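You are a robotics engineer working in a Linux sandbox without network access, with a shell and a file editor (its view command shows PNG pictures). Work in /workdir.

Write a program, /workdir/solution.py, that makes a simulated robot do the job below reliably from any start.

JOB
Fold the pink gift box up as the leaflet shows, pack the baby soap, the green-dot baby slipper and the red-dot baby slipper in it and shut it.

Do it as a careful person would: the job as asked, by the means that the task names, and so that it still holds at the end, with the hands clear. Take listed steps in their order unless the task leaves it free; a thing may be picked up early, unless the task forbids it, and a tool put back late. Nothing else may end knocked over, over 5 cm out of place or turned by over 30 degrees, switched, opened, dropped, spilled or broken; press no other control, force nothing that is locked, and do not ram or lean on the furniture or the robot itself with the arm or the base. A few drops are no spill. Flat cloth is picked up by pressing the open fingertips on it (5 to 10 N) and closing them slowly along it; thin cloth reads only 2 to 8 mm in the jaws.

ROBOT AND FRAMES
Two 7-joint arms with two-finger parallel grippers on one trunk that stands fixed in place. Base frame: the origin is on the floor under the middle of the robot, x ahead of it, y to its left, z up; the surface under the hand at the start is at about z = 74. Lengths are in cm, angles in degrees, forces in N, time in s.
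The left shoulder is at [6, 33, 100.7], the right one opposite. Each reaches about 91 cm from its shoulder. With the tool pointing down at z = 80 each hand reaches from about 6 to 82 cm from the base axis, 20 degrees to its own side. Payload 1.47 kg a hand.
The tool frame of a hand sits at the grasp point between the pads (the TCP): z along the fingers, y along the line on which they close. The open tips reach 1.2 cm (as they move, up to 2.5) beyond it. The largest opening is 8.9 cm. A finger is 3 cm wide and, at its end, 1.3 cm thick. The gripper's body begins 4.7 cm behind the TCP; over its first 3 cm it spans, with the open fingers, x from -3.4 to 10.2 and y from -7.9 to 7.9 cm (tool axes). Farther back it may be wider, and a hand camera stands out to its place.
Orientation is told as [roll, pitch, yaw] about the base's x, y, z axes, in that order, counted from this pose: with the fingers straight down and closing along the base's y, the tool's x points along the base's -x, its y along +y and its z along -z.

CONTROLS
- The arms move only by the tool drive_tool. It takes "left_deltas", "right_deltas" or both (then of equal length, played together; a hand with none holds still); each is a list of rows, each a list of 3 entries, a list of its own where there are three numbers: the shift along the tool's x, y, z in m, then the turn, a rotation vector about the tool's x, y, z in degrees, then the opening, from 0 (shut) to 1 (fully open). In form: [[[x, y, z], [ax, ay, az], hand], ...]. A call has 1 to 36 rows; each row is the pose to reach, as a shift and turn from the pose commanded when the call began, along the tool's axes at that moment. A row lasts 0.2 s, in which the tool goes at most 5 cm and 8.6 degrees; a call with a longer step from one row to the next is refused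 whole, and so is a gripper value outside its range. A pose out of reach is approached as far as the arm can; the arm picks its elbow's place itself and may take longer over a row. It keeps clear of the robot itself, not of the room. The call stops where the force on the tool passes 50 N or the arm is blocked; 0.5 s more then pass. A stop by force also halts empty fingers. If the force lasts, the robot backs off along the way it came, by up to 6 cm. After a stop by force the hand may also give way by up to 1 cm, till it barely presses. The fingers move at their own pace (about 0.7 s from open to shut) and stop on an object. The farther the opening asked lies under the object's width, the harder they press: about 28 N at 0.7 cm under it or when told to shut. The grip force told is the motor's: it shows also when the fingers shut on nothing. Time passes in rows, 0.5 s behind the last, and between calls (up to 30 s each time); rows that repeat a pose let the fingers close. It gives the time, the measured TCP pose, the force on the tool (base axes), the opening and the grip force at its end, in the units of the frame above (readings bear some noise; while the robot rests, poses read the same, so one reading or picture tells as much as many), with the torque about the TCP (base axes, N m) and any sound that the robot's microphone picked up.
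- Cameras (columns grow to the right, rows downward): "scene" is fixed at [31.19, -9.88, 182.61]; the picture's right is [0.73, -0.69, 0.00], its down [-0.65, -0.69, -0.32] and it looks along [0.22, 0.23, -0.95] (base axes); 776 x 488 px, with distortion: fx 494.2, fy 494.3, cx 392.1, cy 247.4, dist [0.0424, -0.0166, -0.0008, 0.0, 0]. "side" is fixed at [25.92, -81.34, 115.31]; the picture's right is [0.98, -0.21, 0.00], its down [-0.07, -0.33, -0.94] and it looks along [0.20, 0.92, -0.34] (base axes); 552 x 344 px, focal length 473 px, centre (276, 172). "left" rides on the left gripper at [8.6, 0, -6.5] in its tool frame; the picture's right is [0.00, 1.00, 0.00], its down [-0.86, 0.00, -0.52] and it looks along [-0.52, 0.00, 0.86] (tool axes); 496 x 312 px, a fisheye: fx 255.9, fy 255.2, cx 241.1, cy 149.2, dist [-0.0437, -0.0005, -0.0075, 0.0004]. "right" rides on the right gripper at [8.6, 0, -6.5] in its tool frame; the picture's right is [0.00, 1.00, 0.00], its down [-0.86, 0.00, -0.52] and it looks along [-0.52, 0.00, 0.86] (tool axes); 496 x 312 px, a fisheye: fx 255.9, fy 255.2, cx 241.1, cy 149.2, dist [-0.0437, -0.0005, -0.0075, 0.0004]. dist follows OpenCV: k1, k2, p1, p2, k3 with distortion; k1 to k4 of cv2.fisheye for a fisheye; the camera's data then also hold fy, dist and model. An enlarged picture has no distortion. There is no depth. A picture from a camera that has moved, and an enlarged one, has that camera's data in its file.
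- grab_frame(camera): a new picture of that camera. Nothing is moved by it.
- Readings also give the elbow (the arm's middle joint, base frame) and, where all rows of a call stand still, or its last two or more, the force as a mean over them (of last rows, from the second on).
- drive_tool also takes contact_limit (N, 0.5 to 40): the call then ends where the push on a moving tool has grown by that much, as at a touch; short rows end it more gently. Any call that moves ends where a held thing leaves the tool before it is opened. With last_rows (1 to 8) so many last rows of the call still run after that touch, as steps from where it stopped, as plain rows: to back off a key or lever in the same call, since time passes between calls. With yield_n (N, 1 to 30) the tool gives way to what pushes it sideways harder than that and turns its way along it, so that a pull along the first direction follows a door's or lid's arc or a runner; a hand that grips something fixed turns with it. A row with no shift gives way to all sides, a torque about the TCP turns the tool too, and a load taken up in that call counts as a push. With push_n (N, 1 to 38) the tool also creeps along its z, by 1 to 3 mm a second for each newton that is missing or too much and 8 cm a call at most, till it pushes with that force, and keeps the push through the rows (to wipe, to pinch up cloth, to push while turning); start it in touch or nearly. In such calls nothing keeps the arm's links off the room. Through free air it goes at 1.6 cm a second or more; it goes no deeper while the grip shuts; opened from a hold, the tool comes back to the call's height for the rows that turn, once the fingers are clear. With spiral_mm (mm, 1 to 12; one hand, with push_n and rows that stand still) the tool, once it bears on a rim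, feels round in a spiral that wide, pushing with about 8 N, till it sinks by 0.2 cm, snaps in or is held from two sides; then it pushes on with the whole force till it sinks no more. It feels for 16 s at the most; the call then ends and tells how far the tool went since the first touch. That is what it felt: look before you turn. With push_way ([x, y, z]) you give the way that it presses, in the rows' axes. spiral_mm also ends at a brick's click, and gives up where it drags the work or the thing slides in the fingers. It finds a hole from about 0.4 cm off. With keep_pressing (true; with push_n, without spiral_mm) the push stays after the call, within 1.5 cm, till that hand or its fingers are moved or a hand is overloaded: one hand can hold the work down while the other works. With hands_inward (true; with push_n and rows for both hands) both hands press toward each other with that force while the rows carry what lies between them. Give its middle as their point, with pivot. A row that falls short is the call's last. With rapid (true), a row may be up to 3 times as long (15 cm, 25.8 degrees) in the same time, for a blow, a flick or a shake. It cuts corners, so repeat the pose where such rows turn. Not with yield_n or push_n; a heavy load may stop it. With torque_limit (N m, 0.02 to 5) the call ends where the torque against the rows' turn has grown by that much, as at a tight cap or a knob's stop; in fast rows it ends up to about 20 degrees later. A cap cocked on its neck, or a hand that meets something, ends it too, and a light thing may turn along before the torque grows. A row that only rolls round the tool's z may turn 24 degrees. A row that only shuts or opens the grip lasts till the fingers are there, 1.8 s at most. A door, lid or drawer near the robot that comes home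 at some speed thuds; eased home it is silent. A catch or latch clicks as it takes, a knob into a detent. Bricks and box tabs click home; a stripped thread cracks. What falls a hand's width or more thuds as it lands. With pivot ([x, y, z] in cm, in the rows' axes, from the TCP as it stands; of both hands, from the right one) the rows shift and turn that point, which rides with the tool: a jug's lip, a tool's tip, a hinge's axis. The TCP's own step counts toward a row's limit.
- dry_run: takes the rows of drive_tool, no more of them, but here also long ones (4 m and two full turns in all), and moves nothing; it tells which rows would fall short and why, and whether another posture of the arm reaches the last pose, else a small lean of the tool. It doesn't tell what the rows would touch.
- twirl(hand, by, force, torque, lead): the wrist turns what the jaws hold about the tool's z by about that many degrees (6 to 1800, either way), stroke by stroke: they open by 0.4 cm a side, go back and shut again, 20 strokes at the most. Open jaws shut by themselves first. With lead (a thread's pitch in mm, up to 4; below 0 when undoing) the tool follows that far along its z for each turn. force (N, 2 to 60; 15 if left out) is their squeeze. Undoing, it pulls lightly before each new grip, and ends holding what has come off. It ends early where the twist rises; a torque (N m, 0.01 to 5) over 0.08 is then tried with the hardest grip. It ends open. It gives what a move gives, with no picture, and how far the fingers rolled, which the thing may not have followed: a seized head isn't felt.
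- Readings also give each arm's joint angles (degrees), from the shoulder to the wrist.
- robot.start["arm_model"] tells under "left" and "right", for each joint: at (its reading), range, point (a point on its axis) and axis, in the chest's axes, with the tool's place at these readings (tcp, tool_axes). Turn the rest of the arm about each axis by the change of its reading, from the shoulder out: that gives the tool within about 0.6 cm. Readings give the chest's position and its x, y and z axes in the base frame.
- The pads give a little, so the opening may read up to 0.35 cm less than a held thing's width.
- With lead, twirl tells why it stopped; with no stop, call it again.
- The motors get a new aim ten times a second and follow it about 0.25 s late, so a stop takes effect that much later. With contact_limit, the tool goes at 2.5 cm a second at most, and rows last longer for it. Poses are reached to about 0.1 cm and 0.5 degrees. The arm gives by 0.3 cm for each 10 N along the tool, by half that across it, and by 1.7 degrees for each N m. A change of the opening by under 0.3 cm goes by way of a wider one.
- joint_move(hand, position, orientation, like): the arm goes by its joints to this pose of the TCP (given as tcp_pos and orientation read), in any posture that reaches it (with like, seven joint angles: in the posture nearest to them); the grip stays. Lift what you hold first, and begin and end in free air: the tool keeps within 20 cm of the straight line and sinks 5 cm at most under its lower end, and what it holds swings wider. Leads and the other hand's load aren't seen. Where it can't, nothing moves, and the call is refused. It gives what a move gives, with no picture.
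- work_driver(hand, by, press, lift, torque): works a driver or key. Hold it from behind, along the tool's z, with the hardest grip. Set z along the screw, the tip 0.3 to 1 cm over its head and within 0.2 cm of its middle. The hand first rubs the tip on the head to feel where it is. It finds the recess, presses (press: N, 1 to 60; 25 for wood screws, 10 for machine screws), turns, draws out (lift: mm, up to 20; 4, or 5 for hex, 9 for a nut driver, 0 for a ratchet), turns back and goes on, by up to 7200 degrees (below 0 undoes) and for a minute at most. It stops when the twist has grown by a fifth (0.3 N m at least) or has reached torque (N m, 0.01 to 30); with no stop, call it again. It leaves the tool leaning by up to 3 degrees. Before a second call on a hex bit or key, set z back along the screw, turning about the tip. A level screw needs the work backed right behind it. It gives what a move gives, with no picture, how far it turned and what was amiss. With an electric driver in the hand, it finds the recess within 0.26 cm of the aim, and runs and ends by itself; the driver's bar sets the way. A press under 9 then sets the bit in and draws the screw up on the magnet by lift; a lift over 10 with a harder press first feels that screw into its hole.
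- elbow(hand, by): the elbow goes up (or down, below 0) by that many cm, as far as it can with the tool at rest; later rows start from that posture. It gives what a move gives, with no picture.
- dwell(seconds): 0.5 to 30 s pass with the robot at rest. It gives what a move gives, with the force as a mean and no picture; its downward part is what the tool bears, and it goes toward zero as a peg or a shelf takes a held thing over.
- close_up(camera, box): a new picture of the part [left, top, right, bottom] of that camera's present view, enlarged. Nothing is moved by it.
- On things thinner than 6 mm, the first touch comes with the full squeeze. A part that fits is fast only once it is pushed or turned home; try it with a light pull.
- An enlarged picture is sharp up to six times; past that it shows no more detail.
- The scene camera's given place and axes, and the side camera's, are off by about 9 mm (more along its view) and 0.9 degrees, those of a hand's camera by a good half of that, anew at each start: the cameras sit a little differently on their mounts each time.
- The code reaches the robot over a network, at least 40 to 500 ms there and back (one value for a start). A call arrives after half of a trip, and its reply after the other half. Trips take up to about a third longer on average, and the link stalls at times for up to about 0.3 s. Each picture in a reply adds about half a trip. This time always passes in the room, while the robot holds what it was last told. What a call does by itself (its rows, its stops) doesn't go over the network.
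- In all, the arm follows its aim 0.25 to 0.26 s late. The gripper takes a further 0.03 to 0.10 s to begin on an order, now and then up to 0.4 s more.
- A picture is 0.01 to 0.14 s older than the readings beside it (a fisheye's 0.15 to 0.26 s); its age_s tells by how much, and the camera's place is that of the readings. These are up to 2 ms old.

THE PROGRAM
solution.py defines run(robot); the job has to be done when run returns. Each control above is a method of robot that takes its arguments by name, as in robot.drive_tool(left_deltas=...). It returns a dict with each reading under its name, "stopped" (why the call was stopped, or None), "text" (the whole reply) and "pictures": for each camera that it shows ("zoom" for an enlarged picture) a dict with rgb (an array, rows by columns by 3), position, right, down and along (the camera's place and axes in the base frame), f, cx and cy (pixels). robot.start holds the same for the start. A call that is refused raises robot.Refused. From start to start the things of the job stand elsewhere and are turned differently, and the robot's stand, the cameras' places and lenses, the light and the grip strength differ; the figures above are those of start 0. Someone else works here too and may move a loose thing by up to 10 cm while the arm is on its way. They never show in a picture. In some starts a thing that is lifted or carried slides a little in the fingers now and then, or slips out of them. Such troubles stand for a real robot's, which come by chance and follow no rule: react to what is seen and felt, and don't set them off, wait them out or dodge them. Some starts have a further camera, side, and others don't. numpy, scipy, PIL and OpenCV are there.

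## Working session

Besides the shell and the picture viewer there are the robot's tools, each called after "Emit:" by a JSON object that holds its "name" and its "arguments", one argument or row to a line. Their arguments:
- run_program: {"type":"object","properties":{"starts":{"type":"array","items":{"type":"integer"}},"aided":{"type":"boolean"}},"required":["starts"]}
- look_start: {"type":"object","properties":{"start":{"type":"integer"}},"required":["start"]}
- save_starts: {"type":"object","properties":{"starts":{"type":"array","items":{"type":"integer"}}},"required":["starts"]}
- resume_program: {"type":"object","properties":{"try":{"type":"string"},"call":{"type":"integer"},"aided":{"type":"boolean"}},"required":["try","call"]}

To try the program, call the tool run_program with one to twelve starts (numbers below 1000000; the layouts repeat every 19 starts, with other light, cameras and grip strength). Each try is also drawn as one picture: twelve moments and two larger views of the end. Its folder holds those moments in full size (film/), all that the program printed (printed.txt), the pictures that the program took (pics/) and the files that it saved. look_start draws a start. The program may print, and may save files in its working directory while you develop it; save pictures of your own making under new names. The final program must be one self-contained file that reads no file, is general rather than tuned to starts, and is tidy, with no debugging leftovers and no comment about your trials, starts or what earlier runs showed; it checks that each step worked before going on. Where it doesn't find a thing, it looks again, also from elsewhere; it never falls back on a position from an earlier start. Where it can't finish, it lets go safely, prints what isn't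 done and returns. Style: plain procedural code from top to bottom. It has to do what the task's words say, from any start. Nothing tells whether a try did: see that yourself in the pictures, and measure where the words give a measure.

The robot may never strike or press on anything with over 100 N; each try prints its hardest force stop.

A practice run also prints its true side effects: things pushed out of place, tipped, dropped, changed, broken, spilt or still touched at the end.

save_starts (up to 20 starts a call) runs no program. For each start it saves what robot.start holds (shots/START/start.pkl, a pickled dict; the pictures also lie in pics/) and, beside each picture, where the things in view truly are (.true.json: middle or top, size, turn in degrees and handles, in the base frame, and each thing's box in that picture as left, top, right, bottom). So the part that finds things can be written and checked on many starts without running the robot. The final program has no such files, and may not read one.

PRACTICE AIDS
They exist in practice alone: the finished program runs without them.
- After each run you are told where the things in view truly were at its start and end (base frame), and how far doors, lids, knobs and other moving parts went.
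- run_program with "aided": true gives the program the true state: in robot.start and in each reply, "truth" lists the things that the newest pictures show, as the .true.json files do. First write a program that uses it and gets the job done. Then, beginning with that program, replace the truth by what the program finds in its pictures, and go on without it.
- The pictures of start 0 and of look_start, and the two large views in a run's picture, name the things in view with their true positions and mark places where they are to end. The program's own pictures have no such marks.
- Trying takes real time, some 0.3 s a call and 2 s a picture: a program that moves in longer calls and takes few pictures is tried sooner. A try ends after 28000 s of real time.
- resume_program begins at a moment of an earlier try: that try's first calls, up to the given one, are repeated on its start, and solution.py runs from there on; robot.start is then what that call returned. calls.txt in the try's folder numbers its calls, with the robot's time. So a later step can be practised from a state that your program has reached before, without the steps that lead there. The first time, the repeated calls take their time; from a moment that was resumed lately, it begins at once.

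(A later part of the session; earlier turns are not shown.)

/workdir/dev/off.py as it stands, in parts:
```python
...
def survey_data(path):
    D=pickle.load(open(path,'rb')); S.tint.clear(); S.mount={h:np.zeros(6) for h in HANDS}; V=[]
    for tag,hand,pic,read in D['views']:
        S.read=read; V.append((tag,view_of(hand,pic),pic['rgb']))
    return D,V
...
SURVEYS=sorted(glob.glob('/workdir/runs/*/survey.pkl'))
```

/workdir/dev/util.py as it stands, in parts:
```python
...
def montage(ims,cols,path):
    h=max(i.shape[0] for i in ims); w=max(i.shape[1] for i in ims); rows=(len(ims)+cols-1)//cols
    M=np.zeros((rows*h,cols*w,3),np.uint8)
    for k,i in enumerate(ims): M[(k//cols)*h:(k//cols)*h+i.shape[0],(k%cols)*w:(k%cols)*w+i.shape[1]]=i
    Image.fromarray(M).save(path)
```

```bash
cd /workdir/dev; cat see.py; cat fold.py
```

```text
View = namedtuple("View", "hand tint clear position axes focal centre dist")
CELL = 0.5
GRID = np.stack(np.meshgrid(np.arange(0, 100, CELL), np.arange(-65, 70, CELL), indexing="ij"), -1)

# Log ratios red/green and blue/green, less those of the table, and how far off they may be.
COLOURS = {"table": (0, 0, 0.14), "pink": (0.47, -0.08, 0.42), "cream": (0.16, -0.21, 0.26), "soap": (-0.06, -0.11, 0.12),
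           "red": (1.1, -0.25, 0.8), "green": (-0.6, -0.55, 0.8)}


def ring(corners, z=0.0):
    """Points along a closed outline, about half a centimetre apart."""
    corners = np.array(corners, float)
    edges = [np.linspace(a, b, 2 + int(np.linalg.norm(b - a) / 0.5))[:-1] for a, b in zip(corners, np.roll(corners, -1, 0))]
    points = np.concatenate(edges)
    return np.c_[points, np.full(len(points), z)]


def both_halves(half):
    return list(half) + [(-x, y) for x, y in half[::-1]]


def blank_panels():
    """For each panel of the flat blank: the panel it hangs on, a point on their crease, its axis and the outline."""
    panels = {"front": ("floor", (0, -FLOOR_Y), (-1, 0), both_halves([(10.5, -12.24), (10.5, -FLOOR_Y)])),
              "back": ("floor", (0, FLOOR_Y), (1, 0), both_halves([(10.5, FLOOR_Y), (10.5, 12.24)])),
              "lid": ("back", (0, 12.24), (1, 0), both_halves([(9.7, 12.24), (9.7, 24.2)])),
              "tuck": ("lid", (0, 24.2), (1, 0), both_halves([(9.25, 24.2), (9.25, 27.6), (8.6, 29.0), (7.1, 29.66)]))}
    ear = [(10.5, 6.47), (15.65, 6.47), (16, 6.85), (16, 10.4), (13.6, 11.8), (10.5, 12.03)]
    wing = [(9.7, 12.4), (10.8, 12.65), (12, 13.4), (13.1, 14.5), (14.1, 16), (14.9, 17.5), (14.9, 21.7), (9.7, 23.5)]
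    for side in (1, -1):
        for name, parent, outline in (("back ear", "back", ear), ("front ear", "front", [(x, -y) for x, y in ear]), ("wing", "lid", wing),
                                      ("outer", "floor", [(FLOOR_X, -6.28), (16.92, -6.28), (16.92, 6.28), (FLOOR_X, 6.28)]),
                                      ("top", ("outer", side), [(16.92, -5.85), (17.6, -5.85), (17.6, 5.85), (16.92, 5.85)]),
                                      ("inner", ("top", side), [(17.6, -5.85), (23.5, -5.55), (23.5, 5.55), (17.6, 5.85)])):
            panels[name, side] = (parent, (side * outline[0][0], 0), (0, -side), [(side * x, y) for x, y in outline])
    return panels


def box_faces(folds=None):
    """The outlines of the box's panels in its frame, with the creases folded by the given angles."""
    frames = {"floor": (np.eye(3), vec(0, 0, CARD / 2))}
    outlines = {"floor": both_halves([(FLOOR_X, -FLOOR_Y), (FLOOR_X, FLOOR_Y)])}
    for name, (parent, crease, axis, outline) in blank_panels().items():
        R, t = frames[parent]
        fold, crease = turn((*axis, 0), (folds or {}).get(name, 0)), vec(*crease, 0)
        frames[name], outlines[name] = (R @ fold, t + R @ (crease - fold @ crease)), outline
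    skins = (-CARD / 2, CARD / 2) if folds else (CARD / 2,)
    return [ring(outlines[name], z) @ R.T + t for name, (R, t) in frames.items() for z in skins]


def placed(points, place, lift=0.0):
    """Points of a thing that lies on the table at (x, y, heading), in the base frame."""
    return points @ turn(UP, place[2]).T + (place[0], place[1], S.table + lift)


def project(view, points, mount=None):
    """Where points in the base frame show in a fisheye picture."""
    mount = S.mount[view.hand] if mount is None else mount
    local = ((points - view.position) @ view.axes - mount[:3]) @ Rotation.from_rotvec(mount[3:], degrees=True).as_matrix()
    radius = np.hypot(local[..., 0], local[..., 1]) + 1e-9
    angle = np.arctan2(radius, local[..., 2])
    bent = angle * np.polyval([*view.dist[::-1], 1], np.minimum(angle, 1.3) ** 2)
    return local[..., :2] * (bent / radius)[..., None] * view.focal + view.centre


def sample(image, pixels):
    pixels = np.asarray(pixels, np.float32).reshape(len(pixels), -1, 2)
    return cv2.remap(image.astype(np.float32), pixels, None, cv2.INTER_LINEAR)


def shadow(shape, outlines):
    """The pixels that lie within any of some outlines."""
    mask = np.zeros(shape[:2], np.uint8)
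    for outline in outlines:
        cv2.fillPoly(mask, [np.round(outline * 16).astype(np.int32)], 1, shift=4)
    return mask


def view_of(hand, picture):
    """A hand camera's picture as colours relative to the table's, with the fingers and the dark corners masked."""
    logs = np.log(cv2.GaussianBlur(picture["rgb"].astype(np.float32), (0, 0), 0.8) + 4)
    tint = np.dstack([logs[..., 0] - logs[..., 1], logs[..., 2] - logs[..., 1], logs[..., 1]])
    if hand not in S.tint:
        smooth = cv2.blur(tint, (5, 5))[tint[..., 2] > 3.6]
        blueness = smooth[:, 1] - smooth[:, 0]
        S.tint[hand] = np.median(smooth[blueness > np.percentile(blueness, 93) - 0.12], axis=0)
    view = View(hand, tint - S.tint[hand], None, vec(*picture["position"]), np.array([picture[key] for key in ("right", "down", "along")]).T,
                vec(picture["f"], picture["fy"]), vec(picture["cx"], picture["cy"]) - 0.5, vec(*picture["dist"]))
    p, R, width = measured(hand)
    finger = np.array([(x, width / 2 + y, z) for x in (-1.8, 1.8) for y, z in
                       ((-0.2, reach(width) + 0.25), (1.5, reach(width) + 0.25), (-0.2, -2), (4.2, -3), (-0.9, -5), (5, -5))])
    hulls = [cv2.convexHull(project(view, finger * (1, side, 1) @ R.T + p).astype(np.float32))[:, 0] for side in (-1, 1)]
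    rows, columns = np.indices(tint.shape[:2])
    clear = (shadow(tint.shape, hulls) == 0) & (rows < 0.93 * len(tint)) & (np.hypot(columns - view.centre[0], rows - view.centre[1]) < 0.97 * view.focal[0])
    return view._replace(clear=clear)


def look(hand):
    wait(0.5)
    return view_of(hand, note(S.robot.grab_frame(camera=hand))["pictures"][hand])


def likeness(view, colour):
    """For each pixel, from 0 to 1, how much it has a colour."""
    u, v, spread = COLOURS[colour]
    return np.clip(1 - np.hypot(view.tint[..., 0] - u, view.tint[..., 1] - v) / spread, 0, 1) * (view.tint[..., 2] > -1.3)


def edges_seen(view, image, faces, place, lift, span):
    """Points on a thing's silhouette, with the normal there and the place across it at which its colour ends."""
    outlines = [project(view, placed(face, place, lift)) for face in faces]
    normals = []
    for outline in outlines:
        along = np.roll(outline, -1, 0) - np.roll(outline, 1, 0)
        sense = np.sign(cv2.contourArea(outline.astype(np.float32), True))
        normals.append(sense * along[:, ::-1] * (1, -1) / (np.linalg.norm(along, axis=1, keepdims=True) + 1e-9))
    points, pixels, normals = np.concatenate(faces), np.concatenate(outlines), np.concatenate(normals)
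    steps = np.arange(-span - 3, span + 3.1, 0.5)
    lines = pixels[:, None] + steps[:, None] * normals[:, None]
    outside = sample(shadow(image.shape, outlines), lines)[:, (steps > 1.2) & (steps < 4.2)].max(1) < 0.3
    keep = outside & (sample(view.clear, lines).min(1) > 0.99)
    if not keep.any():
        return np.zeros((0, 3)), np.zeros((0, 2)), np.zeros(0), 0
    profile = np.clip(2 * sample(image, lines[keep]) - 0.5, 0, 1)
    windows = np.lib.stride_tricks.sliding_window_view(profile, 13, axis=1)
    drop = windows[..., :6].mean(-1) - windows[..., 7:].mean(-1)
    best = (drop - 0.1 * np.abs(steps[6:-6]) / span).argmax(1)
    found = drop[np.arange(len(best)), best] > 0.45
    across = (pixels * normals).sum(1)[keep] + steps[6:-6][best]
    return points[keep][found], normals[keep][found], across[found], keep.sum()


def fit(views, faces, colour, place, spans=(12, 6, 3, 3), lift=0.0, calibrate=False):
    """Move a thing till its silhouette lies on the edges in the pictures. Gives its place and the share of edge that matches."""
    images = [likeness(view, colour) for view in views]
    values = np.r_[place, S.mount["left"], S.mount["right"]][:15 if calibrate else 3]
    for span in spans:
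        edges = [edges_seen(view, image, faces, values[:3], lift, span) for view, image in zip(views, images)]
        if sum(len(edge[0]) for edge in edges) < 15:
            return tuple(place), 0.0

        def misses(values):
            mounts = dict(zip(HANDS, values[3:].reshape(-1, 6)))
            return np.concatenate([(project(view, placed(points, values[:3], lift), mounts.get(view.hand)) * normals).sum(1) - across
                                   for view, (points, normals, across, _) in zip(views, edges)])

        values = least_squares(lambda values: np.r_[misses(values), values[3:], 0.05 * (values[:3] - place)], values, loss="cauchy", f_scale=span / 4).x
        S.mount.update(zip(HANDS, values[3:].reshape(-1, 6)))
    return tuple(values[:3]), (np.abs(misses(values)) < 2).sum() / sum(edge[3] for edge in edges)


def chart(views, height):
    """Maps of the table's area at a height: how much each cell has each colour, by the cameras that see it most steeply."""
    points = np.dstack([GRID, np.full(GRID.shape[:2], S.table + height)])
    maps, total = dict.fromkeys(COLOURS, 0.0), 1e-3
    for view in views:
        pixels, ray = project(view, points), view.position - points
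        weight = (sample(view.clear, pixels) > 0.99) * (ray[..., 2] / np.linalg.norm(ray, axis=-1)) ** 8
        total = total + weight
        for colour in COLOURS:
            maps[colour] = maps[colour] + weight * np.clip(2 * sample(likeness(view, colour), pixels) - 0.5, 0, 1)
    return {colour: (values / total).astype(np.float32) for colour, values in maps.items()}


def stamp(faces, heading, margin=0.0, size=81):
    """The cells that a thing covers, round its own origin."""
    outlines = [(face @ turn(UP, heading).T)[:, 1::-1] / CELL + size // 2 for face in faces]
    return grown(shadow((size, size), outlines), margin)


def grown(mask, margin):
    return cv2.distanceTransform((mask == 0).astype(np.uint8), cv2.DIST_L2, 5) * CELL <= margin


def cover(image, cells):
    """For each place on the map, the mean of a map over a stamp that is set down there."""
    return cv2.filter2D(image.astype(np.float32), -1, cells.astype(np.float32) / cells.sum(), borderType=cv2.BORDER_CONSTANT)


def best_place(score, step):
    """The place and heading with the highest score, from a function that gives a map for each heading."""
    found = []
    for heading in range(-180, 180, step):
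        values = score(heading)
        found.append((values.max(), (*GRID[np.unravel_index(values.argmax(), values.shape)], heading)))
    return max(found)[::-1]


def search_blank(views):
    pink, faces = chart(views, CARD)["pink"], box_faces()
    return best_place(lambda heading: cover(pink, stamp(faces, heading, 0, 141))
                      - cover(pink, stamp(faces, heading, 3, 141) & ~stamp(faces, heading, 0, 141)), 5)


WALL, FLAP, LID = 6.09, 12.67, 11.96
FLOOR_X, FLOOR_Y = 10.83, 6.15
RIM = WALL + CARD / 2


def hand_of(side):
    return "right" if side > 0 else "left"


def work(side, poses, **options):
    """Lead the hand of one side through poses that are given for the right-hand side of the box."""
    move(hand_of(side), [mirrored(pose, side) for pose in poses], **options)


def box_force(hand):
    return turn(UP, S.box[2]).T @ force(hand)


def holds_card(hand):
    return 0.14 < S.read[hand + "_width"] < 0.7


def step_aside(side):
    """Draw the hand back beside the box and bring its arm into the plain posture."""
    hand, place = hand_of(side), vec(22 * side, -2, 17)
    R = turn(UP, S.box[2]).T @ S.aim[hand].R
    move(hand, tip_at(place, R, S.aim[hand].width))
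    swing_to(hand, on_box(tip_at(place, mirrored(tip_at(place, axes(30, 15, 0)), side).R)))
    move(hand, tip_at(place, turn(UP, S.box[2]).T @ S.aim[hand].R))


def on_arc(hinge, outward, radius, angle):
    """A point of a panel that is folded up by an angle, and the normal of its lower face."""
    c, s = cs(angle)
    outward = np.asarray(outward, float)
    return vec(*hinge, CARD / 2) + radius * (c * outward + s * UP), s * outward - c * UP


def on_front_edge(angle, low, push):
    """The outer finger of the open hand at the blank's front edge, as that swings up about the back crease."""
    point = on_arc((6, FLOOR_Y), (0, -1, 0), 2 * FLOOR_Y + WALL, angle)[0]
    return tip_at(point + vec(0, push, -low), axes(0, 2.5, -90), OPEN, 1)


def prise_front(newtons):
    """Lift the flat front edge by the grip of a finger's pad that is pressed against it."""
    low = CARD / 2 + 0.05
    move("right", on_front_edge(0, -1.5, -0.7))
    move("right", on_front_edge(0, low, -0.7), step=0.5)
    depth = 0.4
    for _ in range(5):
        move("right", on_front_edge(0, low, depth), step=0.25, rest=2)
        push = box_force("right")
        missing = newtons + push[1] + 0.3 * push[2]
        log(f"pre{depth:.2f}")
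        if missing < 0.8:
            break
        depth += min(missing / 9, 0.6)
    way, angle = [], 0.0
    while angle < 35:
        angle += min(0.19 + angle / 8, 2.2)
        way.append(on_front_edge(angle, low + depth * cs(angle)[1], depth * cs(angle)[0]))
    move("right", way)
    move("right", [shifted(pose, y=-0.5) for pose in way[-3:-10:-3]] + [shifted(way[-9], y=-2.5)], step=2)


def pinch_front(tilt=0.0, width=0.0):
    """Pose that grips the upright front wall while the floor is tilted up about the back crease."""
    crease = on_arc((6, FLOOR_Y), (0, -1, 0), 2 * FLOOR_Y, tilt)[0]
    return tip_at(crease + 3.0 * UP, axes(0), width)


BACK_HOLD = touching((-3, 11, CARD), UP, axes(90, 28, 90), OPEN)
FLAP_HOLD = touching((-21.8, 0, CARD), UP, axes(180, 15, 180), OPEN)


def lift_walls(station):
    """Fold the floor up against the held back wall, then set it down at the station with both long walls raised."""
    swing_to("left", Pose(vec(45, 22, S.table + 26), on_box(BACK_HOLD).R, OPEN))
    swing_to("right", Pose(vec(40, -20, S.table + 26), on_box(on_front_edge(0, 0, 0)).R, OPEN))
    move("left", shifted(BACK_HOLD, z=8))
    press("left", BACK_HOLD, 18)
    for newtons in (6, 8, 10):
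        move("right", on_front_edge(0, -14, -1.5))
        prise_front(newtons)
        move("right", [on_front_edge(0, -0.3, -0.7), on_front_edge(0, -0.3, 0.3)], step=2)
        move("right", [on_front_edge(angle, 1.4, push) for angle, push in ((6, 0.8), (12, 0.8), (18, 0.7), (24, 0.6), (30, 0.5))], step=0.5)
        move("right", [on_front_edge(angle, 0.3 + angle / 30, 0.3) for angle in (36, 42, 48, 54, 60, 65)] + [pinch_front(76, OPEN)], step=0.9)
        move("right", [pinch_front(76, width) for width in (5, 2.5, 0)], rest=4)
        if holds_card("right"):
            break
        move("right", [pinch_front(76, OPEN)] * 4 + [shifted(pinch_front(76, OPEN), y=-14, z=4)])
    else:
        raise Trouble("the front wall could not be lifted")
    move("right", [pinch_front(tilt) for tilt in (82, 88, 93, 97)], step=1.2, rest=6)
    move("right", [pinch_front(tilt) for tilt in range(90, 49, -5)], step=1.2)
    move("left", [shifted(BACK_HOLD, z=0.5), shifted(BACK_HOLD, y=-2, z=5), shifted(BACK_HOLD, x=-12, y=-3, z=18), shifted(FLAP_HOLD, y=6, z=20)], step=2.5)
    move("right", [pinch_front(tilt) for tilt in range(45, 4, -5)], step=1.2)
    S.box = station
    move("right", [pinch_front(5), pinch_front(0)], step=1.2, swing=2.5, rest=2)
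    log("down", "side")
    if not holds_card("right"):
        raise Trouble("the front wall slipped out of the fingers")


def on_front(angle):
    """The open hand's outer finger against the outer face of the front wall."""
    point, normal = on_arc((-5, -FLOOR_Y), (0, -1, 0), 4.8, angle)
    return tip_at(point + normal * CARD / 2, axes(0, 10, -90), OPEN, 1)


def on_back(angle, x, radius, lean, toward):
    """Shut fingers on the outer face of the back wall or of the lid, which stand at an angle."""
    point, normal = on_arc((x, FLOOR_Y), (0, 1, 0), radius, angle)
    return touching(point + normal * CARD / 2, normal, axes(90, lean, toward))


BACK_WAY = [on_back(*stage) for stage in (
    (29, 11.8, 13.5, 62, 22), (42, 11.8, 13, 62, 22), (55, 11.5, 12.5, 60, 20), (68, 10.5, 12, 56, 20), (80, 9, 12, 52, 20), (92, 8, 11, 46, 20),
    (104, 7, 10, 40, 22), (116, 6, 9, 34, 26), (128, 5, 8, 28, 32), (139, 4, 7.5, 23, 40), (151, 3, 7.2, 19, 45))]


def crease_walls():
    """Bend the front and the back wall so far over that they spring back to upright."""
    move("left", shifted(FLAP_HOLD, z=4))
    press("left", FLAP_HOLD, 20)
    move("right", [pinch_front(0, width) for width in (3, 6, OPEN)] + [shifted(pinch_front(0, OPEN), y=-1.5), shifted(on_front(55), y=-2.5)], step=2.5)
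    move("right", [on_front(angle) for angle in np.linspace(58, 157, 10)], step=0.8)
    log("front", "side")
    wait(6)
    move("right", [on_front(angle) for angle in (135, 120, 100, 80)] + [shifted(on_front(70), y=-1.5, z=z) for z in (0, 9)], step=2)
    move("right", [tip_at((22, 3, 16), axes(60, 30, 0)), shifted(BACK_WAY[0], x=7, z=4), shifted(BACK_WAY[0], x=6)])
    move("right", BACK_WAY, step=1.0)
    log("back", "side", P=(0, 5, 8))
    wait(6)
    move("right", BACK_WAY[-2:2:-1] + [shifted(BACK_WAY[3], x=7, y=1)], step=1.5)
    step_aside(1)


def front_grip(width=0.0, lift=0.0):
    return tip_at((5.5, -FLOOR_Y, 3.4 + lift), axes(0, 10, 0), width)


def hold_front(side):
    """Pinch the upright front wall, which holds the box and sets it square."""
    work(side, [shifted(front_grip(5, 11), x=2), front_grip(5, 5), front_grip(5)], step=2.5)
    work(side, [front_grip(width) for width in (3, 1.5, 0)], rest=3)
    work(side, [front_grip(0, -0.2)], rest=2)
    if not holds_card(hand_of(side)):
        raise Trouble("the front wall is not between the fingers")


def leave_front(side):
    work(side, [front_grip(width) for width in (2, 5, 5)] + [front_grip(5, 5), shifted(front_grip(5, 12), x=2)], step=3)
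    step_aside(side)


def lid_grip(width=0.0, back=0.0, y=0.0, z=0.0):
    R = axes(0, 50, 0)
    return tip_at(vec(7.7, FLOOR_Y - 0.15 + y, 14.1 + z) - back * R[:, 2], R)._replace(width=width)


def hold_lid(side):
    """Pinch the lid at its upper corner, which keeps the back wall upright."""
    work(side, [lid_grip(OPEN, 13, 1.7), lid_grip(OPEN, 0, 1.7)], step=2.5)
    work(side, [lid_grip(width, 0, width * 0.2) for width in (7, 5, 3.5, 2, 1, 0)], step=0.25, rest=3)
    work(side, [lid_grip(z=-0.3)], rest=2)
    if not holds_card(hand_of(side)):
        raise Trouble("the lid is not between the fingers")


def leave_lid(side):
    work(side, [lid_grip(width) for width in (2, 5, 5)] + [lid_grip(5, 12, 0.5), shifted(lid_grip(5, 12), x=4, y=-4)], step=3)
    step_aside(side)


def on_ear(angle, end):
    """Shut fingers on the outer face of the ear of the back (+1) or front (-1) wall."""
    if end > 0:
        wall, height = 84, 1.9
        R = axes(*(np.interp(angle, (20, 60, 90, 120, 140), values) for values in ((105, 92, 70, 70, 70), (52, 47, 42, 42, 42), (-40, -40, -35, -15, -10))))
    else:
        wall, height, R = 90, 2.4, axes(-50, 30, 0)
    c, s = cs(angle)
    tilt = turn((1, 0, 0), end * (wall - 90))
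    normal = tilt @ vec(s, end * c, 0)
    point = vec(10.5, end * FLOOR_Y, 0) + tilt @ vec(4.5 * c, -end * 4.5 * s, height + 2.2 * s * np.radians(wall - 90))
    return touching(point + normal * CARD / 2, normal, R)


def fold_ears(side):
    """Push the two ears of one side so far in that they spring back to a right angle."""
    for end in (1, -1):
        start = on_ear(-28 if end > 0 else -22, end)
        work(side, [shifted(start, x=5, z=4), shifted(start, x=4), start], step=2.5)
        work(side, [on_ear(angle, end) for angle in np.linspace(-10, 141, 14)], step=1.0)
        wait(4)
        work(side, [on_ear(angle, end) for angle in (120, 100, 80, 60)] + [shifted(on_ear(60, end), x=7, z=4)], step=2)
    step_aside(side)
    log("ears", "side", P=(8 * side, 0, 4), half=12)


def across_wall(out):
    """Fingers that close across the side wall, with the wrist leant outward and clear of the lid."""
    return turn((0, 1, 0), out) @ axes(90, 22, -90)


def on_flap_edge(angle, depth, out=18, width=0.0):
    """The back of the inner finger against the free edge of the side flap."""
    R = across_wall(out)
    point = on_arc((FLOOR_X, -3.0), (1, 0, 0), FLAP - depth, angle)[0]
    return tip_at(point + R @ vec(0, 1.33, 2.2), R, width, -1)


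def tipped(pose, angle):
    """A pose that rides with the box as its far end is tipped up about the crease at the near end."""
    R, crease = turn((0, 1, 0), angle), vec(FLOOR_X, 0, 0)
    return Pose(crease + R @ (pose.p - crease), R @ pose.R, pose.width)


def raise_side(side):
    """Tip the box, so that a finger gets under the edge of the side flap, and swing that flap upright."""
    hand, holder = hand_of(side), hand_of(-side)
    work(side, [shifted(on_flap_edge(13, -1.2), z=5), on_flap_edge(13, -1.2)])
    work(-side, [tipped(front_grip(), 6.5)], swing=1.5, rest=2)
    depth = 0.2
    for _ in range(5):
        work(side, [on_flap_edge(13, depth)], step=0.3, rest=2)
        missing = 3.5 - side * box_force(hand)[0]
        log(f"pre{depth:.2f}")
        if missing < 0.8:
            break
        depth += min(missing / 8, 0.5)
    drive({holder: [on_box(mirrored(tipped(front_grip(0, -0.2), angle), -side)) for angle in (4.4, 2.2, 0)],
           hand: [on_box(mirrored(on_flap_edge(angle, depth + 0.1), side)) for angle in (15, 17, 19)]}, step=0.3)
    work(side, [on_flap_edge(26, depth + 0.2)] + [on_flap_edge(angle, depth + 0.3, out) for angle, out in ((34, 18), (42, 18), (52, 18), (65, 15), (80, 10), (93, 10))], step=0.6)
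    log("raised", "side", P=(12 * side, 0, 4), half=12)
    wait(3)
    work(side, [on_flap_edge(75, 0.6, 12), on_flap_edge(55, 0.3), on_flap_edge(42, -1.5), shifted(on_flap_edge(42, -1.5), x=1, z=8)], step=2)
    step_aside(side)


def on_inner_wall(angle, width, out):
    """The inner finger on the inner wall, which is rolled over from upright by an angle."""
    c, s = cs(angle)
    hinge = vec(FLOOR_X, -2.6, RIM) + 0.68 * vec(-cs(angle / 2)[1], 0, cs(angle / 2)[0])
    normal = vec(c, 0, s)
    return touching(hinge + 4.4 * vec(-s, 0, c) + normal * CARD / 2, normal, across_wall(out), width, (-1,))


def astride(width, z, out=0):
    """One finger on each side of the double wall."""
    return tip_at((FLOOR_X + CARD / 2 - max(width, 0.96) / 2, -1.7, z), across_wall(out), width)


def roll_side(side):
    """Roll the inner wall over the ears, squeeze it upright low down and press its tabs into the slots."""
    hand = hand_of(side)
    P = (10 * side, 0, 4)
    work(side, [shifted(on_flap_edge(40, -1.5), x=1, z=6), on_flap_edge(40, -1.0)])
    work(side, [on_flap_edge(*stage) for stage in ((46, 0.4), (55, 0.6, 18, 1), (65, 0.7, 15, 3), (78, 0.7, 10, 5), (92, 0.7, 10, 7.2))], step=0.8)
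    work(side, [on_inner_wall(*stage) for stage in ((30, 7.2, 10), (65, 7.2, 10), (90, 7.2, 10), (105, 6.6, 10), (120, 5.9, 8), (135, 4.8, 5))], step=0.7)
    work(side, [astride(5.2, 3.4, 3), astride(5.4, 2.6)], step=0.5)
    log("low", "side", P=P, half=10)
    work(side, [astride(width, np.interp(width, (1, 2.4, 3.6, 5.2), (1.85, 1.55, 1.75, 2.5))) for width in np.arange(5.2, 0, -0.4)] + [astride(0, 1.85)], rest=4)
    log("pinch", "side", P=P, half=10); print(S.read[hand + "_width"], S.read[hand + "_gripper_force"])
    clicks = S.clicks + 2
    bear_down(hand, 38, 1.0, lambda: S.clicks >= clicks)
    log("drag", "side", P=P, half=10)
    top = touching((10.25, -3.0, RIM + 0.27), UP, across_wall(0))
    go(hand, [measured(hand)._replace(width=0)], step=0.6)
    work(side, [astride(0, 1.6)._replace(width=3.5)], rest=2)
    work(side, [astride(0, 8.5)._replace(width=3.5), shifted(top, z=1.6)], step=2, rest=2)
    press(hand, mirrored(top, side), 21)
    work(side, [shifted(top, z=2), shifted(top, x=5, z=8)])
    step_aside(side)
    log("rolled", "side", P=P, half=10)


def fold_box(station):
    lift_walls(station)
    crease_walls()
    hold_front(1)
    move("left", [shifted(FLAP_HOLD, z=0.5), shifted(FLAP_HOLD, y=-4, z=11)], step=2.5)
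    step_aside(-1)
    log("creased", "side")
    fold_ears(-1)
    hold_front(-1)
    leave_front(1)
    fold_ears(1)
    raise_side(1)
    hold_front(1)
    leave_front(-1)
    raise_side(-1)
    hold_lid(-1)
    leave_front(1)
    log("ready", "side")
    roll_side(1)
    hold_lid(1)
    leave_lid(-1)
    roll_side(-1)
    leave_lid(1)
```

```bash
cd /workdir/dev; cat pack.py place.py aid.py model.py mk.py e10.py e11.py e12.py off.py t5.py show.py
```

```text
def on_tuck(angle):
    """Shut fingers on the outer face of the tuck flap, which is folded forward from upright by an angle."""
    c, s = cs(angle)
    normal = vec(0, c, s)
    point = vec(-2.5, FLOOR_Y, RIM + LID) + 4.3 * vec(0, -s, c)
    return touching(point + normal * CARD / 2, normal, turn((1, 0, 0), np.interp(angle, (0, 150), (-8, 22))) @ axes(0, 25, 0))


def on_wing(angle):
    """Shut fingers on the outer face of the lid's wing, which is folded forward by an angle."""
    c, s = cs(angle)
    normal = vec(s, c, 0)
    point = vec(9.7, FLOOR_Y, 11.0) + 3.7 * vec(c, -s, 0)
    toward = np.interp(angle, (0, 60, 140), (10, -15, -30))
    return touching(point + normal * CARD / 2, normal, axes(toward, 55, toward))


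def fold_tuck():
    move("right", [shifted(on_tuck(-25), x=20, y=-8, z=8), shifted(on_tuck(-25), z=6), on_tuck(-25)])
    move("right", [on_tuck(angle) for angle in np.linspace(-10, 118, 13)], step=0.8)
    log("tuck", "side", P=(0, 0, 14), half=12)
    wait(4)
    move("right", [on_tuck(angle) for angle in (100, 80, 55)] + [shifted(on_tuck(55), x=18, y=-4, z=4)], step=2)
    step_aside(1)
    log("tuck rest", "side", P=(0, 0, 14), half=12)


def fold_wing(side, most):
    start = on_wing(-30)
    work(side, [shifted(start, x=7, y=-3, z=3), shifted(start, x=5), start], step=2.5)
    work(side, [on_wing(angle) for angle in np.linspace(-10, most, 14)], step=0.8)
    log("wing", "side", P=(0, 0, 14), half=12)
    wait(4)
    work(side, [on_wing(angle) for angle in (120, 100, 80, 60)] + [shifted(on_wing(60), x=6, z=2)], step=2)
    step_aside(side)
    log("wing rest", "side", P=(0, 0, 14), half=12)


def on_lid(angle, radius):
    """A point on the outer face of the lid, which is lowered from upright by an angle."""
    c, s = cs(angle)
    return vec(0, FLOOR_Y, RIM) + radius * vec(0, -s, c) + CARD / 2 * vec(0, c, s)


def over_corner(angle, tuck, width=4.0):
    """One fingertip on the lid and one on the tuck flap, so that both are led at once."""
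    R = turn((1, 0, 0), np.interp(angle, (0, 65), (-12, 25))) @ axes(0, 0, 0)
    normals = np.array([cs(angle), cs(angle + tuck)])
    corner = on_lid(angle, LID)[1:] - CARD / 2 * normals[0]
    back = np.linalg.solve(normals, normals @ corner + CARD / 2 - (0, width * normals[1] @ R[1:, 1]))
    return tip_at((2.0, *back), R, width, -1)


def on_lid_top(angle, width, lean):
    return tip_at(on_lid(angle, 7.9) + (2, 0, 0), turn((1, 0, 0), lean) @ axes(0), width, -1)


def lower_lid():
    """Lead the lid down with the tuck flap bent in, until that is behind the front wall; then press the lid home."""
    start = over_corner(0, 66)
    move("right", [shifted(start, x=16, y=-4, z=8), shifted(start, y=0.6, z=5), shifted(start, y=0.6, z=2)], step=2.5)
    move("right", [start, over_corner(0, 92), over_corner(3, 116)], step=0.5)
    move("right", [over_corner(angle, np.interp(angle, (30, 60), (116, 121))) for angle in np.linspace(8, 70, 14)], step=0.5)
    log("cage", "side", P=(0, 0, 9), half=12)
    move("right", [on_lid_top(*stage) for stage in ((71, 4.6, 25), (72, 5.5, 24), (73, 6.5, 22), (74, 7.5, 19), (76, 8, 15), (84, 8, 10), (92, 8, 10))], step=0.4, rest=2)
    bear_down("right", 7, 0.3)
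    log("shut", "side", P=(0, 0, 9), half=12)
    move("right", [on_lid_top(80, 8, 10), shifted(on_lid_top(80, 8, 10), z=8)], step=1.5)
    step_aside(1)


def hand_frame(hand):
    """The hand's aim in the box's frame."""
    R = turn(UP, S.box[2]).T
    p, axes_, width = S.aim[hand]
    return Pose(R @ (p - vec(S.box[0], S.box[1], S.table)), R @ axes_, width)


def around(x, y, z, camera, width, opening):
    """Pose with the fingers on both sides of a thing whose underside is at a height."""
    return tip_at((x, y, z + 1.1), axes(camera, 8, camera), width)._replace(width=opening)


def pick(hand, x, y, heading, width):
    camera = min((heading, heading + 180), key=lambda b: abs(wrapped(b - outward(hand, (x, y)) - (60 if hand == "right" else -60))))
    glide(hand, around(x, y, S.table + 13, camera, width, OPEN))
    note(S.robot.grab_frame(camera=hand))
    go(hand, [around(x, y, S.table + z, camera, width, 7.8) for z in (5, 0)], step=2)
    go(hand, [around(x, y, S.table, camera, width, opening) for opening in (6, 5, 4, 3)], rest=3)
    print("width", S.read[hand + "_width"], S.read[hand + "_gripper_force"], force(hand))
    go(hand, [around(x, y, S.table + z, camera, width, 3) for z in (2, 11)], step=2)
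    note(S.robot.grab_frame(camera=hand))
    print("width", S.read[hand + "_width"], S.read[hand + "_gripper_force"], force(hand))


def put_in(hand, x, y, drop, width):
    side = 1 if hand == "right" else -1
    glide(hand, on_box(around(22 * side, -7, 11, -90, width, 3)))
    move(hand, [around(x, -4, 9, -90, width, 3), around(x, y - 1, 7.5, -90, width, 3)])
    note(S.robot.grab_frame(camera=hand))
    move(hand, around(x, y, 7.2, -90, width, 3), step=0.5)
    print(drive({hand: [on_box(around(x, y, CARD + drop, -90, width, 3))]}, step=0.5, contact_limit=4))
    log("down", "side", half=12)
    held = S.read[hand + "_width"]
    move(hand, around(x, y, CARD + drop, -90, width, held + 0.9), rest=4)
    move(hand, [around(x, y, z, -90, width, held + 0.9) for z in (3, 7)] + [around(x, -3, 13, -90, width, held + 0.9)], step=1.5)
    note(S.robot.grab_frame(camera=hand))
    step_aside(side)


# ---------------- development helpers
np.set_printoptions(precision=2, suppress=True, linewidth=200)
S.truth = {}
S.pics = {}
_note = note
def note(reply):
    for t in (reply.get("truth") or []):
        S.truth[t["name"].replace("pink gift box ", "")] = t
    for k, v in reply.items():
        if "out of reach" in k or "sound" in k or "heard" in k: print("  !!", k, v)
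    for k, v in (reply.get("pictures") or {}).items(): S.pics[k] = v
    return _note(reply)
def begin(robot):
    S.robot = robot
    note(robot.start)
    for hand in HANDS: S.aim[hand] = measured(hand)
    for hand in HANDS: S.aim[hand] = S.aim[hand]._replace(width=0.0 if S.aim[hand].width < 0.3 else OPEN if S.aim[hand].width > 8.7 else S.aim[hand].width)
def true_box():
    b = S.truth["pink gift box"]; S.box = (b["centre"][0], b["centre"][1], b["yaw"])
def _project(pic, P):
    P=np.asarray(P,float)-np.asarray(pic['position'],float)
    x=P@np.asarray(pic['right']); y=P@np.asarray(pic['down']); z=P@np.asarray(pic['along'])
    return np.array([pic['f']*x/z+pic['cx'],pic['f']*y/z+pic['cy']])
def tlook(cam="scene", P=(0, 0, 4), half=17):
    if cam not in S.pics: note(S.robot.grab_frame(camera=cam))
    pic = S.pics[cam]; P = on_box(Pose(vec(*P), np.eye(3), 0)).p if S.box else vec(45, 0, 76)
    c = _project(pic, P); h = half*pic["f"]/np.linalg.norm(P-pic["position"]); H,W = pic["rgb"].shape[:2]
    note(S.robot.close_up(camera=cam, box=[int(max(0,c[0]-h*1.5)),int(max(0,c[1]-h)),int(min(W,c[0]+h*1.5)),int(min(H,c[1]+h))]))
SHORT = {"left ":"L","right ":"R"," wall":"","wall ":"","front ":"f","back ":"b","lid wing":"wing"," flap":""}
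def allang():
    out = []
    for k, v in sorted(S.truth.items()):
        if "now" in v and abs(v["now"]) > 0.7:
            for a, b in SHORT.items(): k = k.replace(a, b)
            out.append(f"{k}={v['now']:.0f}")
    return " ".join(out)
def F(hand): return (turn(UP, S.box[2]).T @ force(hand)).round(1)
def tip(hand):
    m = measured(hand); return turn(UP, S.box[2]).T @ (m.p + m.R @ vec(0, 0, reach(m.width)) - vec(S.box[0], S.box[1], S.table))
def log(tag, *cams, P=(0, 0, 4), half=17):
    for cam in cams: tlook(cam, P, half)
    b = S.truth.get("pink gift box")
    s = f"#{S.robot.n} {tag} t={S.read['time']:.0f} L{tip('left').round(2)}{F('left')} R{tip('right').round(2)}{F('right')}"
    if cams and b:
        d = turn(UP, S.box[2]).T @ (vec(*b["centre"]) - vec(S.box[0], S.box[1], S.table))
        s += f" box{d.round(1)} {b['yaw']-S.box[2]:.0f}/{b['tilt']} " + allang()
    print(s.replace("[ ", "[").replace("  ", " ").replace("  ", " "))
import pickle
class Spy:
    def __init__(self, robot, n):
        self._r = robot; self.start = robot.start; self.Refused = robot.Refused; self.n = n; self.states = {}
    def keep(self):
        self.states[self.n] = pickle.dumps({k: ({h: tuple(p) for h, p in v.items()} if k == "aim" else v) for k, v in vars(S).items() if k not in ("robot", "model", "pics") and not k.startswith("_")})
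    def flush(self):
        self.keep(); pickle.dump(self.states, open("states.pkl", "wb"))
    def __getattr__(self, name):
        f = getattr(self._r, name)
        def g(**kw):
            self.keep(); self.n += 1
            return f(**kw)
        return g
def run(robot):
    spy = Spy(robot, RESUME[0] if RESUME else 0)
    begin(spy)
    if RESUME:
        st = pickle.loads(RESUME[1]); st["aim"] = {h: Pose(*p) for h, p in st["aim"].items()}
        vars(S).update(st); note(robot.start)
    try:
        main()
    except Trouble as e:
        print("TROUBLE", e); log("trouble", "scene", *(["side"] if HAS_SIDE else []))
    finally:
        spy.flush()
HAS_SIDE = True
S.model = {'left': {'at': [-57.13, -35.78, 44.88, 130.68, 25.1, 77.57, 156.06], 'range': [[-175.0, 175.0], [-116.0, 118.0], [-175.0, 175.0], [-3.0, 181.0], [-175.0, 175.0], [-95.0, 178.0], [-175.0, 175.0]], 'point': [[6.0, 33.0, 0.0], [6.0, 33.0, 0.0], [-3.3, 18.61, 23.77], [1.45, 19.13, 25.94], [34.74, 30.31, 25.45], [34.74, 30.31, 25.45], [41.7, 33.38, 15.76]], 'axis': [[0.0, 0.0, -1.0], [-0.8399, 0.5427, 0.0], [0.3173, 0.4911, -0.8112], [-0.2845, 0.8653, 0.4126], [-0.8929, -0.3959, 0.2146], [-0.4057, 0.914, -0.0019], [-0.0013, 0.0015, 1.0]], 'slides': [False, False, False, False, False, False, False], 'tcp': [41.72, 33.36, 0.78], 'tool_axes': [[-1.0, 0.0002, -0.0013], [0.0002, 1.0, -0.0015], [0.0013, -0.0015, -1.0]]}, 'right': {'at': [27.84, -1.21, 5.01, 107.51, 0.11, 73.7, -147.21], 'range': [[-175.0, 175.0], [-116.0, 118.0], [-175.0, 175.0], [-3.0, 181.0], [-175.0, 175.0], [-95.0, 178.0], [-175.0, 175.0]], 'point': [[6.0, -33.0, 0.0], [6.0, -33.0, 0.0], [5.45, -33.29, 29.29], [9.86, -30.44, 29.4], [39.31, -11.44, 27.23], [39.31, -11.44, 27.23], [45.7, -7.32, 17.53]], 'axis': [[0.0, 0.0, 1.0], [-0.467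, 0.8843, 0.0], [-0.0187, -0.0099, 0.9998], [-0.5424, 0.8401, -0.0018], [0.8067, 0.5201, -0.2806], [-0.5419, 0.8404, 0.0], [0.0001, 0.0, -1.0]], 'slides': [False, False, False, False, False, False, False], 'tcp': [45.7, -7.32, 2.55], 'tool_axes': [[-1.0, -0.0004, -0.0001], [-0.0004, 1.0, 0.0], [0.0001, 0.0, -1.0]]}}
#!/usr/bin/env python3
# mk.py exp.py [RUN CALL]
import sys, glob, pickle, py_compile, os
os.chdir('/workdir/dev')
parts=[p for p in ('core.py','see.py','fold.py','pack.py','place.py') if os.path.exists(p)]+['model.py','aid.py',sys.argv[1]]
src=''.join(open(p).read() for p in parts)
res=None
if len(sys.argv)>2:
    d=sorted(glob.glob('/workdir/runs/'+sys.argv[2]+'*'))[-1]; st=pickle.load(open(d+'/states.pkl','rb')); n=int(sys.argv[3]); res=(n,st[n])
src+='\nRESUME = '+repr(res)+'\n'
open('/workdir/solution.py','w').write(src); py_compile.compile('/workdir/solution.py',doraise=True); print('ok')


def eye_at(x, y, height, bearing, lean=25):
    R = axes(bearing, lean, bearing + 180)
    return Pose(vec(x, y, S.table + height) - R @ vec(8.6, 0, -6.5), R, OPEN)


def main():
    S.model = S.robot.start["arm_model"]
    data = {"views": []}
    def shot(hand, tag):
        r = note(S.robot.grab_frame(camera=hand))
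        data["views"].append((tag, hand, r["pictures"][hand], dict(S.read)))
    def J(hand): return f"{hand[0]}{np.round(S.read[hand + '_joint angles']).astype(int)}{np.round(S.read[hand + '_elbow']).astype(int)}"
    try:
        for tag, (x, y, h, b) in zip("ABC", ((55, 23, 48, 20), (42, 18, 38, 165), (48, 14, 44, 90))):
            swing_to("right", eye_at(x, -y, h, b)); swing_to("left", eye_at(x, y, h, -b))
            wait(0.5)
            shot("left", tag); shot("right", tag)
        for name, hand, off in (("red-dot baby slipper", "right", 90), ("green-dot baby slipper", "left", 90), ("baby soap", "left", 0)):
            if name not in S.truth: print("no", name); continue
            t = S.truth[name]; x, y = t["centre"][:2]; heading = t["yaw"] + off
            camera = min((heading, heading + 180), key=lambda b: abs(wrapped(b - outward(hand, (x, y)) - (45 if hand == "right" else -45))))
            glide(hand, around(x - 5 * cs(camera)[0], y - 5 * cs(camera)[1], S.table + 13, camera, 5, OPEN)._replace(R=axes(camera)), rest=2)
            shot(hand, name); data[name] = J(hand)
    finally:
        data["truth"] = S.truth
        data["start"] = S.robot.start["pictures"]
        pickle.dump(data, open("survey.pkl", "wb"))


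def J():
    print("   J", *[f"{h[0]}{np.round(S.read[h + '_joint angles']).astype(int)}{np.round(S.read[h + '_elbow']).astype(int)}" for h in HANDS])
_sa = step_aside
def step_aside(side):
    h = hand_of(side); j = np.round(S.read[h + '_joint angles']).astype(int); e = np.round(S.read[h + '_elbow']).astype(int)
    _sa(side); print("   aside", h[0], j, e)
def main():
    true_box()
    fold_box((48, 7, -90))
    log("folded", "side", "scene", P=(0, 0, 10)); print(S.clicks)


def where(name):
    t = S.truth[name]
    d = turn(UP, S.box[2]).T @ (vec(*t["centre"]) - vec(S.box[0], S.box[1], S.table))
    print("  ", name, d.round(2), t["yaw"] - S.box[2], t["tilt"])
def main():
    log("start", "scene", half=40)
    for name, hand, x, y, drop, width, off in (("baby soap", "left", 0, 0.3, 0.1, 5.0, 0), ("green-dot baby slipper", "left", -5.6, 0.4, 1.4, 5.0, 90), ("red-dot baby slipper", "right", 5.6, 0.4, 1.4, 5.0, 90)):
        true_box()
        t = S.truth[name]
        pick(hand, *t["centre"][:2], t["yaw"] + off, width)
        put_in(hand, x, y, drop, width)
        log("placed", "scene", half=12)
        where(name)
    true_box()
    hold_lid(-1)
    fold_tuck()
    fold_wing(1, 141)
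    hold_front(1)
    leave_lid(-1)
    fold_wing(-1, 152)
    leave_front(1)
    log("step6", "side", "scene", P=(0, 0, 10))
import sys,time,pickle,glob
sys.path.insert(0,'/workdir/dev')
from util import montage, loadpic, Image
def log(*a,**k): pass
for f in ('core','see','fold','pack','place'): exec(compile(open(f'/workdir/dev/{f}.py').read(),f,'exec'))
np.set_printoptions(precision=2,suppress=True,linewidth=200)
def survey_data(path):
    D=pickle.load(open(path,'rb')); S.tint.clear(); S.mount={h:np.zeros(6) for h in HANDS}; V=[]
    for tag,hand,pic,read in D['views']:
        S.read=read; V.append((tag,view_of(hand,pic),pic['rgb']))
    return D,V
def tplace(t,off=0): return vec(*t['centre'][:2],t['yaw']+off)
def derr(a,b,m=360): d=np.array(a)-b; d[2]=(d[2]+m/2)%m-m/2; return d
SURVEYS=sorted(glob.glob('/workdir/runs/*/survey.pkl'))
from off import *
for p in SURVEYS:
    D,V=survey_data(p); views=[v for t,v,_ in V if len(t)==1]; tr=tplace(D['truth']['pink gift box'])
    t0=time.time(); pl,sc=search_blank(views); t1=time.time()
    pl2,q=fit(views,box_faces(),'pink',pl,calibrate=True); t2=time.time()
    print(p[14:26],derr(pl,tr),round(sc,2),derr(pl2,tr),round(q,2),S.mount['left'],S.mount['right'],round(t1-t0,1),round(t2-t1,1))
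    print('     single',*[derr(fit([v],box_faces(),'pink',vec(*pl2)+(1,-1,2))[0],pl2) for v in views])
import sys,glob; sys.path.insert(0,'/workdir/dev')
from util import *
d=sorted(glob.glob('/workdir/runs/*'))[-1] if len(sys.argv)<2 or sys.argv[1]=='-' else sorted(glob.glob('/workdir/runs/'+sys.argv[1]+'*'))[-1]
pat=sys.argv[2] if len(sys.argv)>2 else 'zoom'
cols=int(sys.argv[3]) if len(sys.argv)>3 else 3
sc=float(sys.argv[4]) if len(sys.argv)>4 else 1.0
fs=[f for f in sorted(glob.glob(d+'/pics/*.png')) if any(p in f.split('/')[-1] for p in pat.split(',')) and not f.split('/')[-1].startswith('000')]
if len(sys.argv)>5: fs=eval('fs['+sys.argv[5]+']')
ims=[]
for f in fs:
    i=np.array(Image.open(f).convert('RGB')).astype(float); i=(255*(i/max(np.percentile(i,99),1)).clip(0,1)**0.75).astype(np.uint8)
    i=cv2.resize(i,None,fx=sc,fy=sc,interpolation=cv2.INTER_AREA); cv2.putText(i,f.split('/')[-1][:-4],(3,14),0,0.45,(255,255,0),1); ims.append(i)
montage(ims,cols,'/workdir/v.png'); print(d,len(ims))
```

```bash
cd /workdir/dev; cat util.py; cat > t6.py <<'E'
from off import *
D,V=survey_data(sys.argv[1] if len(sys.argv)>1 else SURVEYS[-1])
ims=[]
for t,v,rgb in V:
    i=rgb.astype(float); i=(255*(i/max(np.percentile(i,99),1)).clip(0,1)**0.75).astype(np.uint8).copy(); cv2.putText(i,t+' '+v.hand,(3,14),0,0.45,(255,255,0),1); ims.append(i)
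montage(ims,3,'/workdir/v.png')
for k,t in D['truth'].items():
    if 'now' not in t: print(k,{a:b for a,b in t.items() if a in('centre','size','yaw','top')})
E
python3 t6.py
```

```text
import numpy as np, cv2, pickle, json, glob
from PIL import Image
def project(pic, P):
    P=np.asarray(P,float)-np.asarray(pic['position'],float)
    x=P@np.asarray(pic['right']); y=P@np.asarray(pic['down']); z=P@np.asarray(pic['along'])
    f=pic['f']; fy=pic.get('fy',f); m=pic.get('model'); d=pic.get('dist')
    if m=='fisheye':
        r=np.hypot(x,y)+1e-9; t=np.arctan2(r,z); td=t*(1+d[0]*t**2+d[1]*t**4+d[2]*t**6+d[3]*t**8)
        td=np.where(t>1.35,50,td)
        u=x/r*td; v=y/r*td
    else:
        z=np.where(z<1e-3,1e-3,z)
        u=x/z; v=y/z
        if m=='radial':
            r2=np.minimum(u*u+v*v,1.5); k=1+d[0]*r2+d[1]*r2**2+d[4]*r2**3
            u,v=u*k+2*d[2]*u*v+d[3]*(r2+2*u*u), v*k+d[2]*(r2+2*v*v)+2*d[3]*u*v
    return np.stack([f*u+pic['cx'],fy*v+pic['cy']],-1)
def ortho(pic,x0,x1,y0,y1,res,z=74.0):
    xs=np.arange(x1,x0,-res); ys=np.arange(y1,y0,-res)
    X,Y=np.meshgrid(xs,ys,indexing='ij')
    uv=project(pic,np.stack([X,Y,np.full_like(X,z)],-1)).astype(np.float32)
    return cv2.remap(pic['rgb'],uv[...,0]-0.5,uv[...,1]-0.5,cv2.INTER_LINEAR)
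def load(i): return pickle.load(open(f'/workdir/shots/{i}/start.pkl','rb'))
def truth(i):
    T={}
    for f in glob.glob(f'/workdir/shots/{i}/pics/*.true.json'):
        for t in json.load(open(f))['things']: T[t['name']]=t
    return T
def loadpic(png):
    p=json.load(open(png[:-4]+'.json')); p['rgb']=np.array(Image.open(png).convert('RGB')); return p
def montage(ims,cols,path):
    h=max(i.shape[0] for i in ims); w=max(i.shape[1] for i in ims); rows=(len(ims)+cols-1)//cols
    M=np.zeros((rows*h,cols*w,3),np.uint8)
    for k,i in enumerate(ims): M[(k//cols)*h:(k//cols)*h+i.shape[0],(k%cols)*w:(k%cols)*w+i.shape[1]]=i
    Image.fromarray(M).save(path)
pink gift box {'centre': [32.0, 5.4, 74.1], 'size': [21.6, 12.3, 0.3], 'yaw': -106.0}
baby soap {'centre': [46.8, 47.9, 75.2], 'size': [7.8, 5.0, 2.4], 'yaw': 76.0}
inside {'top': [32.3, 5.2, 74.3], 'size': [17.2, 9.6], 'yaw': -106.0}
green-dot baby slipper {'centre': [51.1, 33.3, 75.6], 'size': [5.2, 11.3, 3.2], 'yaw': -53.0}
red-dot baby slipper {'centre': [40.9, -23.2, 75.6], 'size': [5.2, 11.3, 3.2], 'yaw': 56.0}
small left-foot black cat slipper {'centre': [33.8, -36.1, 77.0], 'size': [6.7, 16.1, 5.1], 'yaw': 94.0}
gift box leaflet {'centre': [77.4, 37.6, 87.3], 'size': [42.0, 19.3, 26.5], 'yaw': -89.0}
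small right-foot pink mule {'centre': [33.7, -45.8, 76.5], 'size': [5.8, 13.9, 4.1], 'yaw': -95.0}
small right-foot grey bear slipper {'centre': [33.8, -55.4, 77.3], 'size': [7.0, 17.2, 5.8], 'yaw': 88.0}
```

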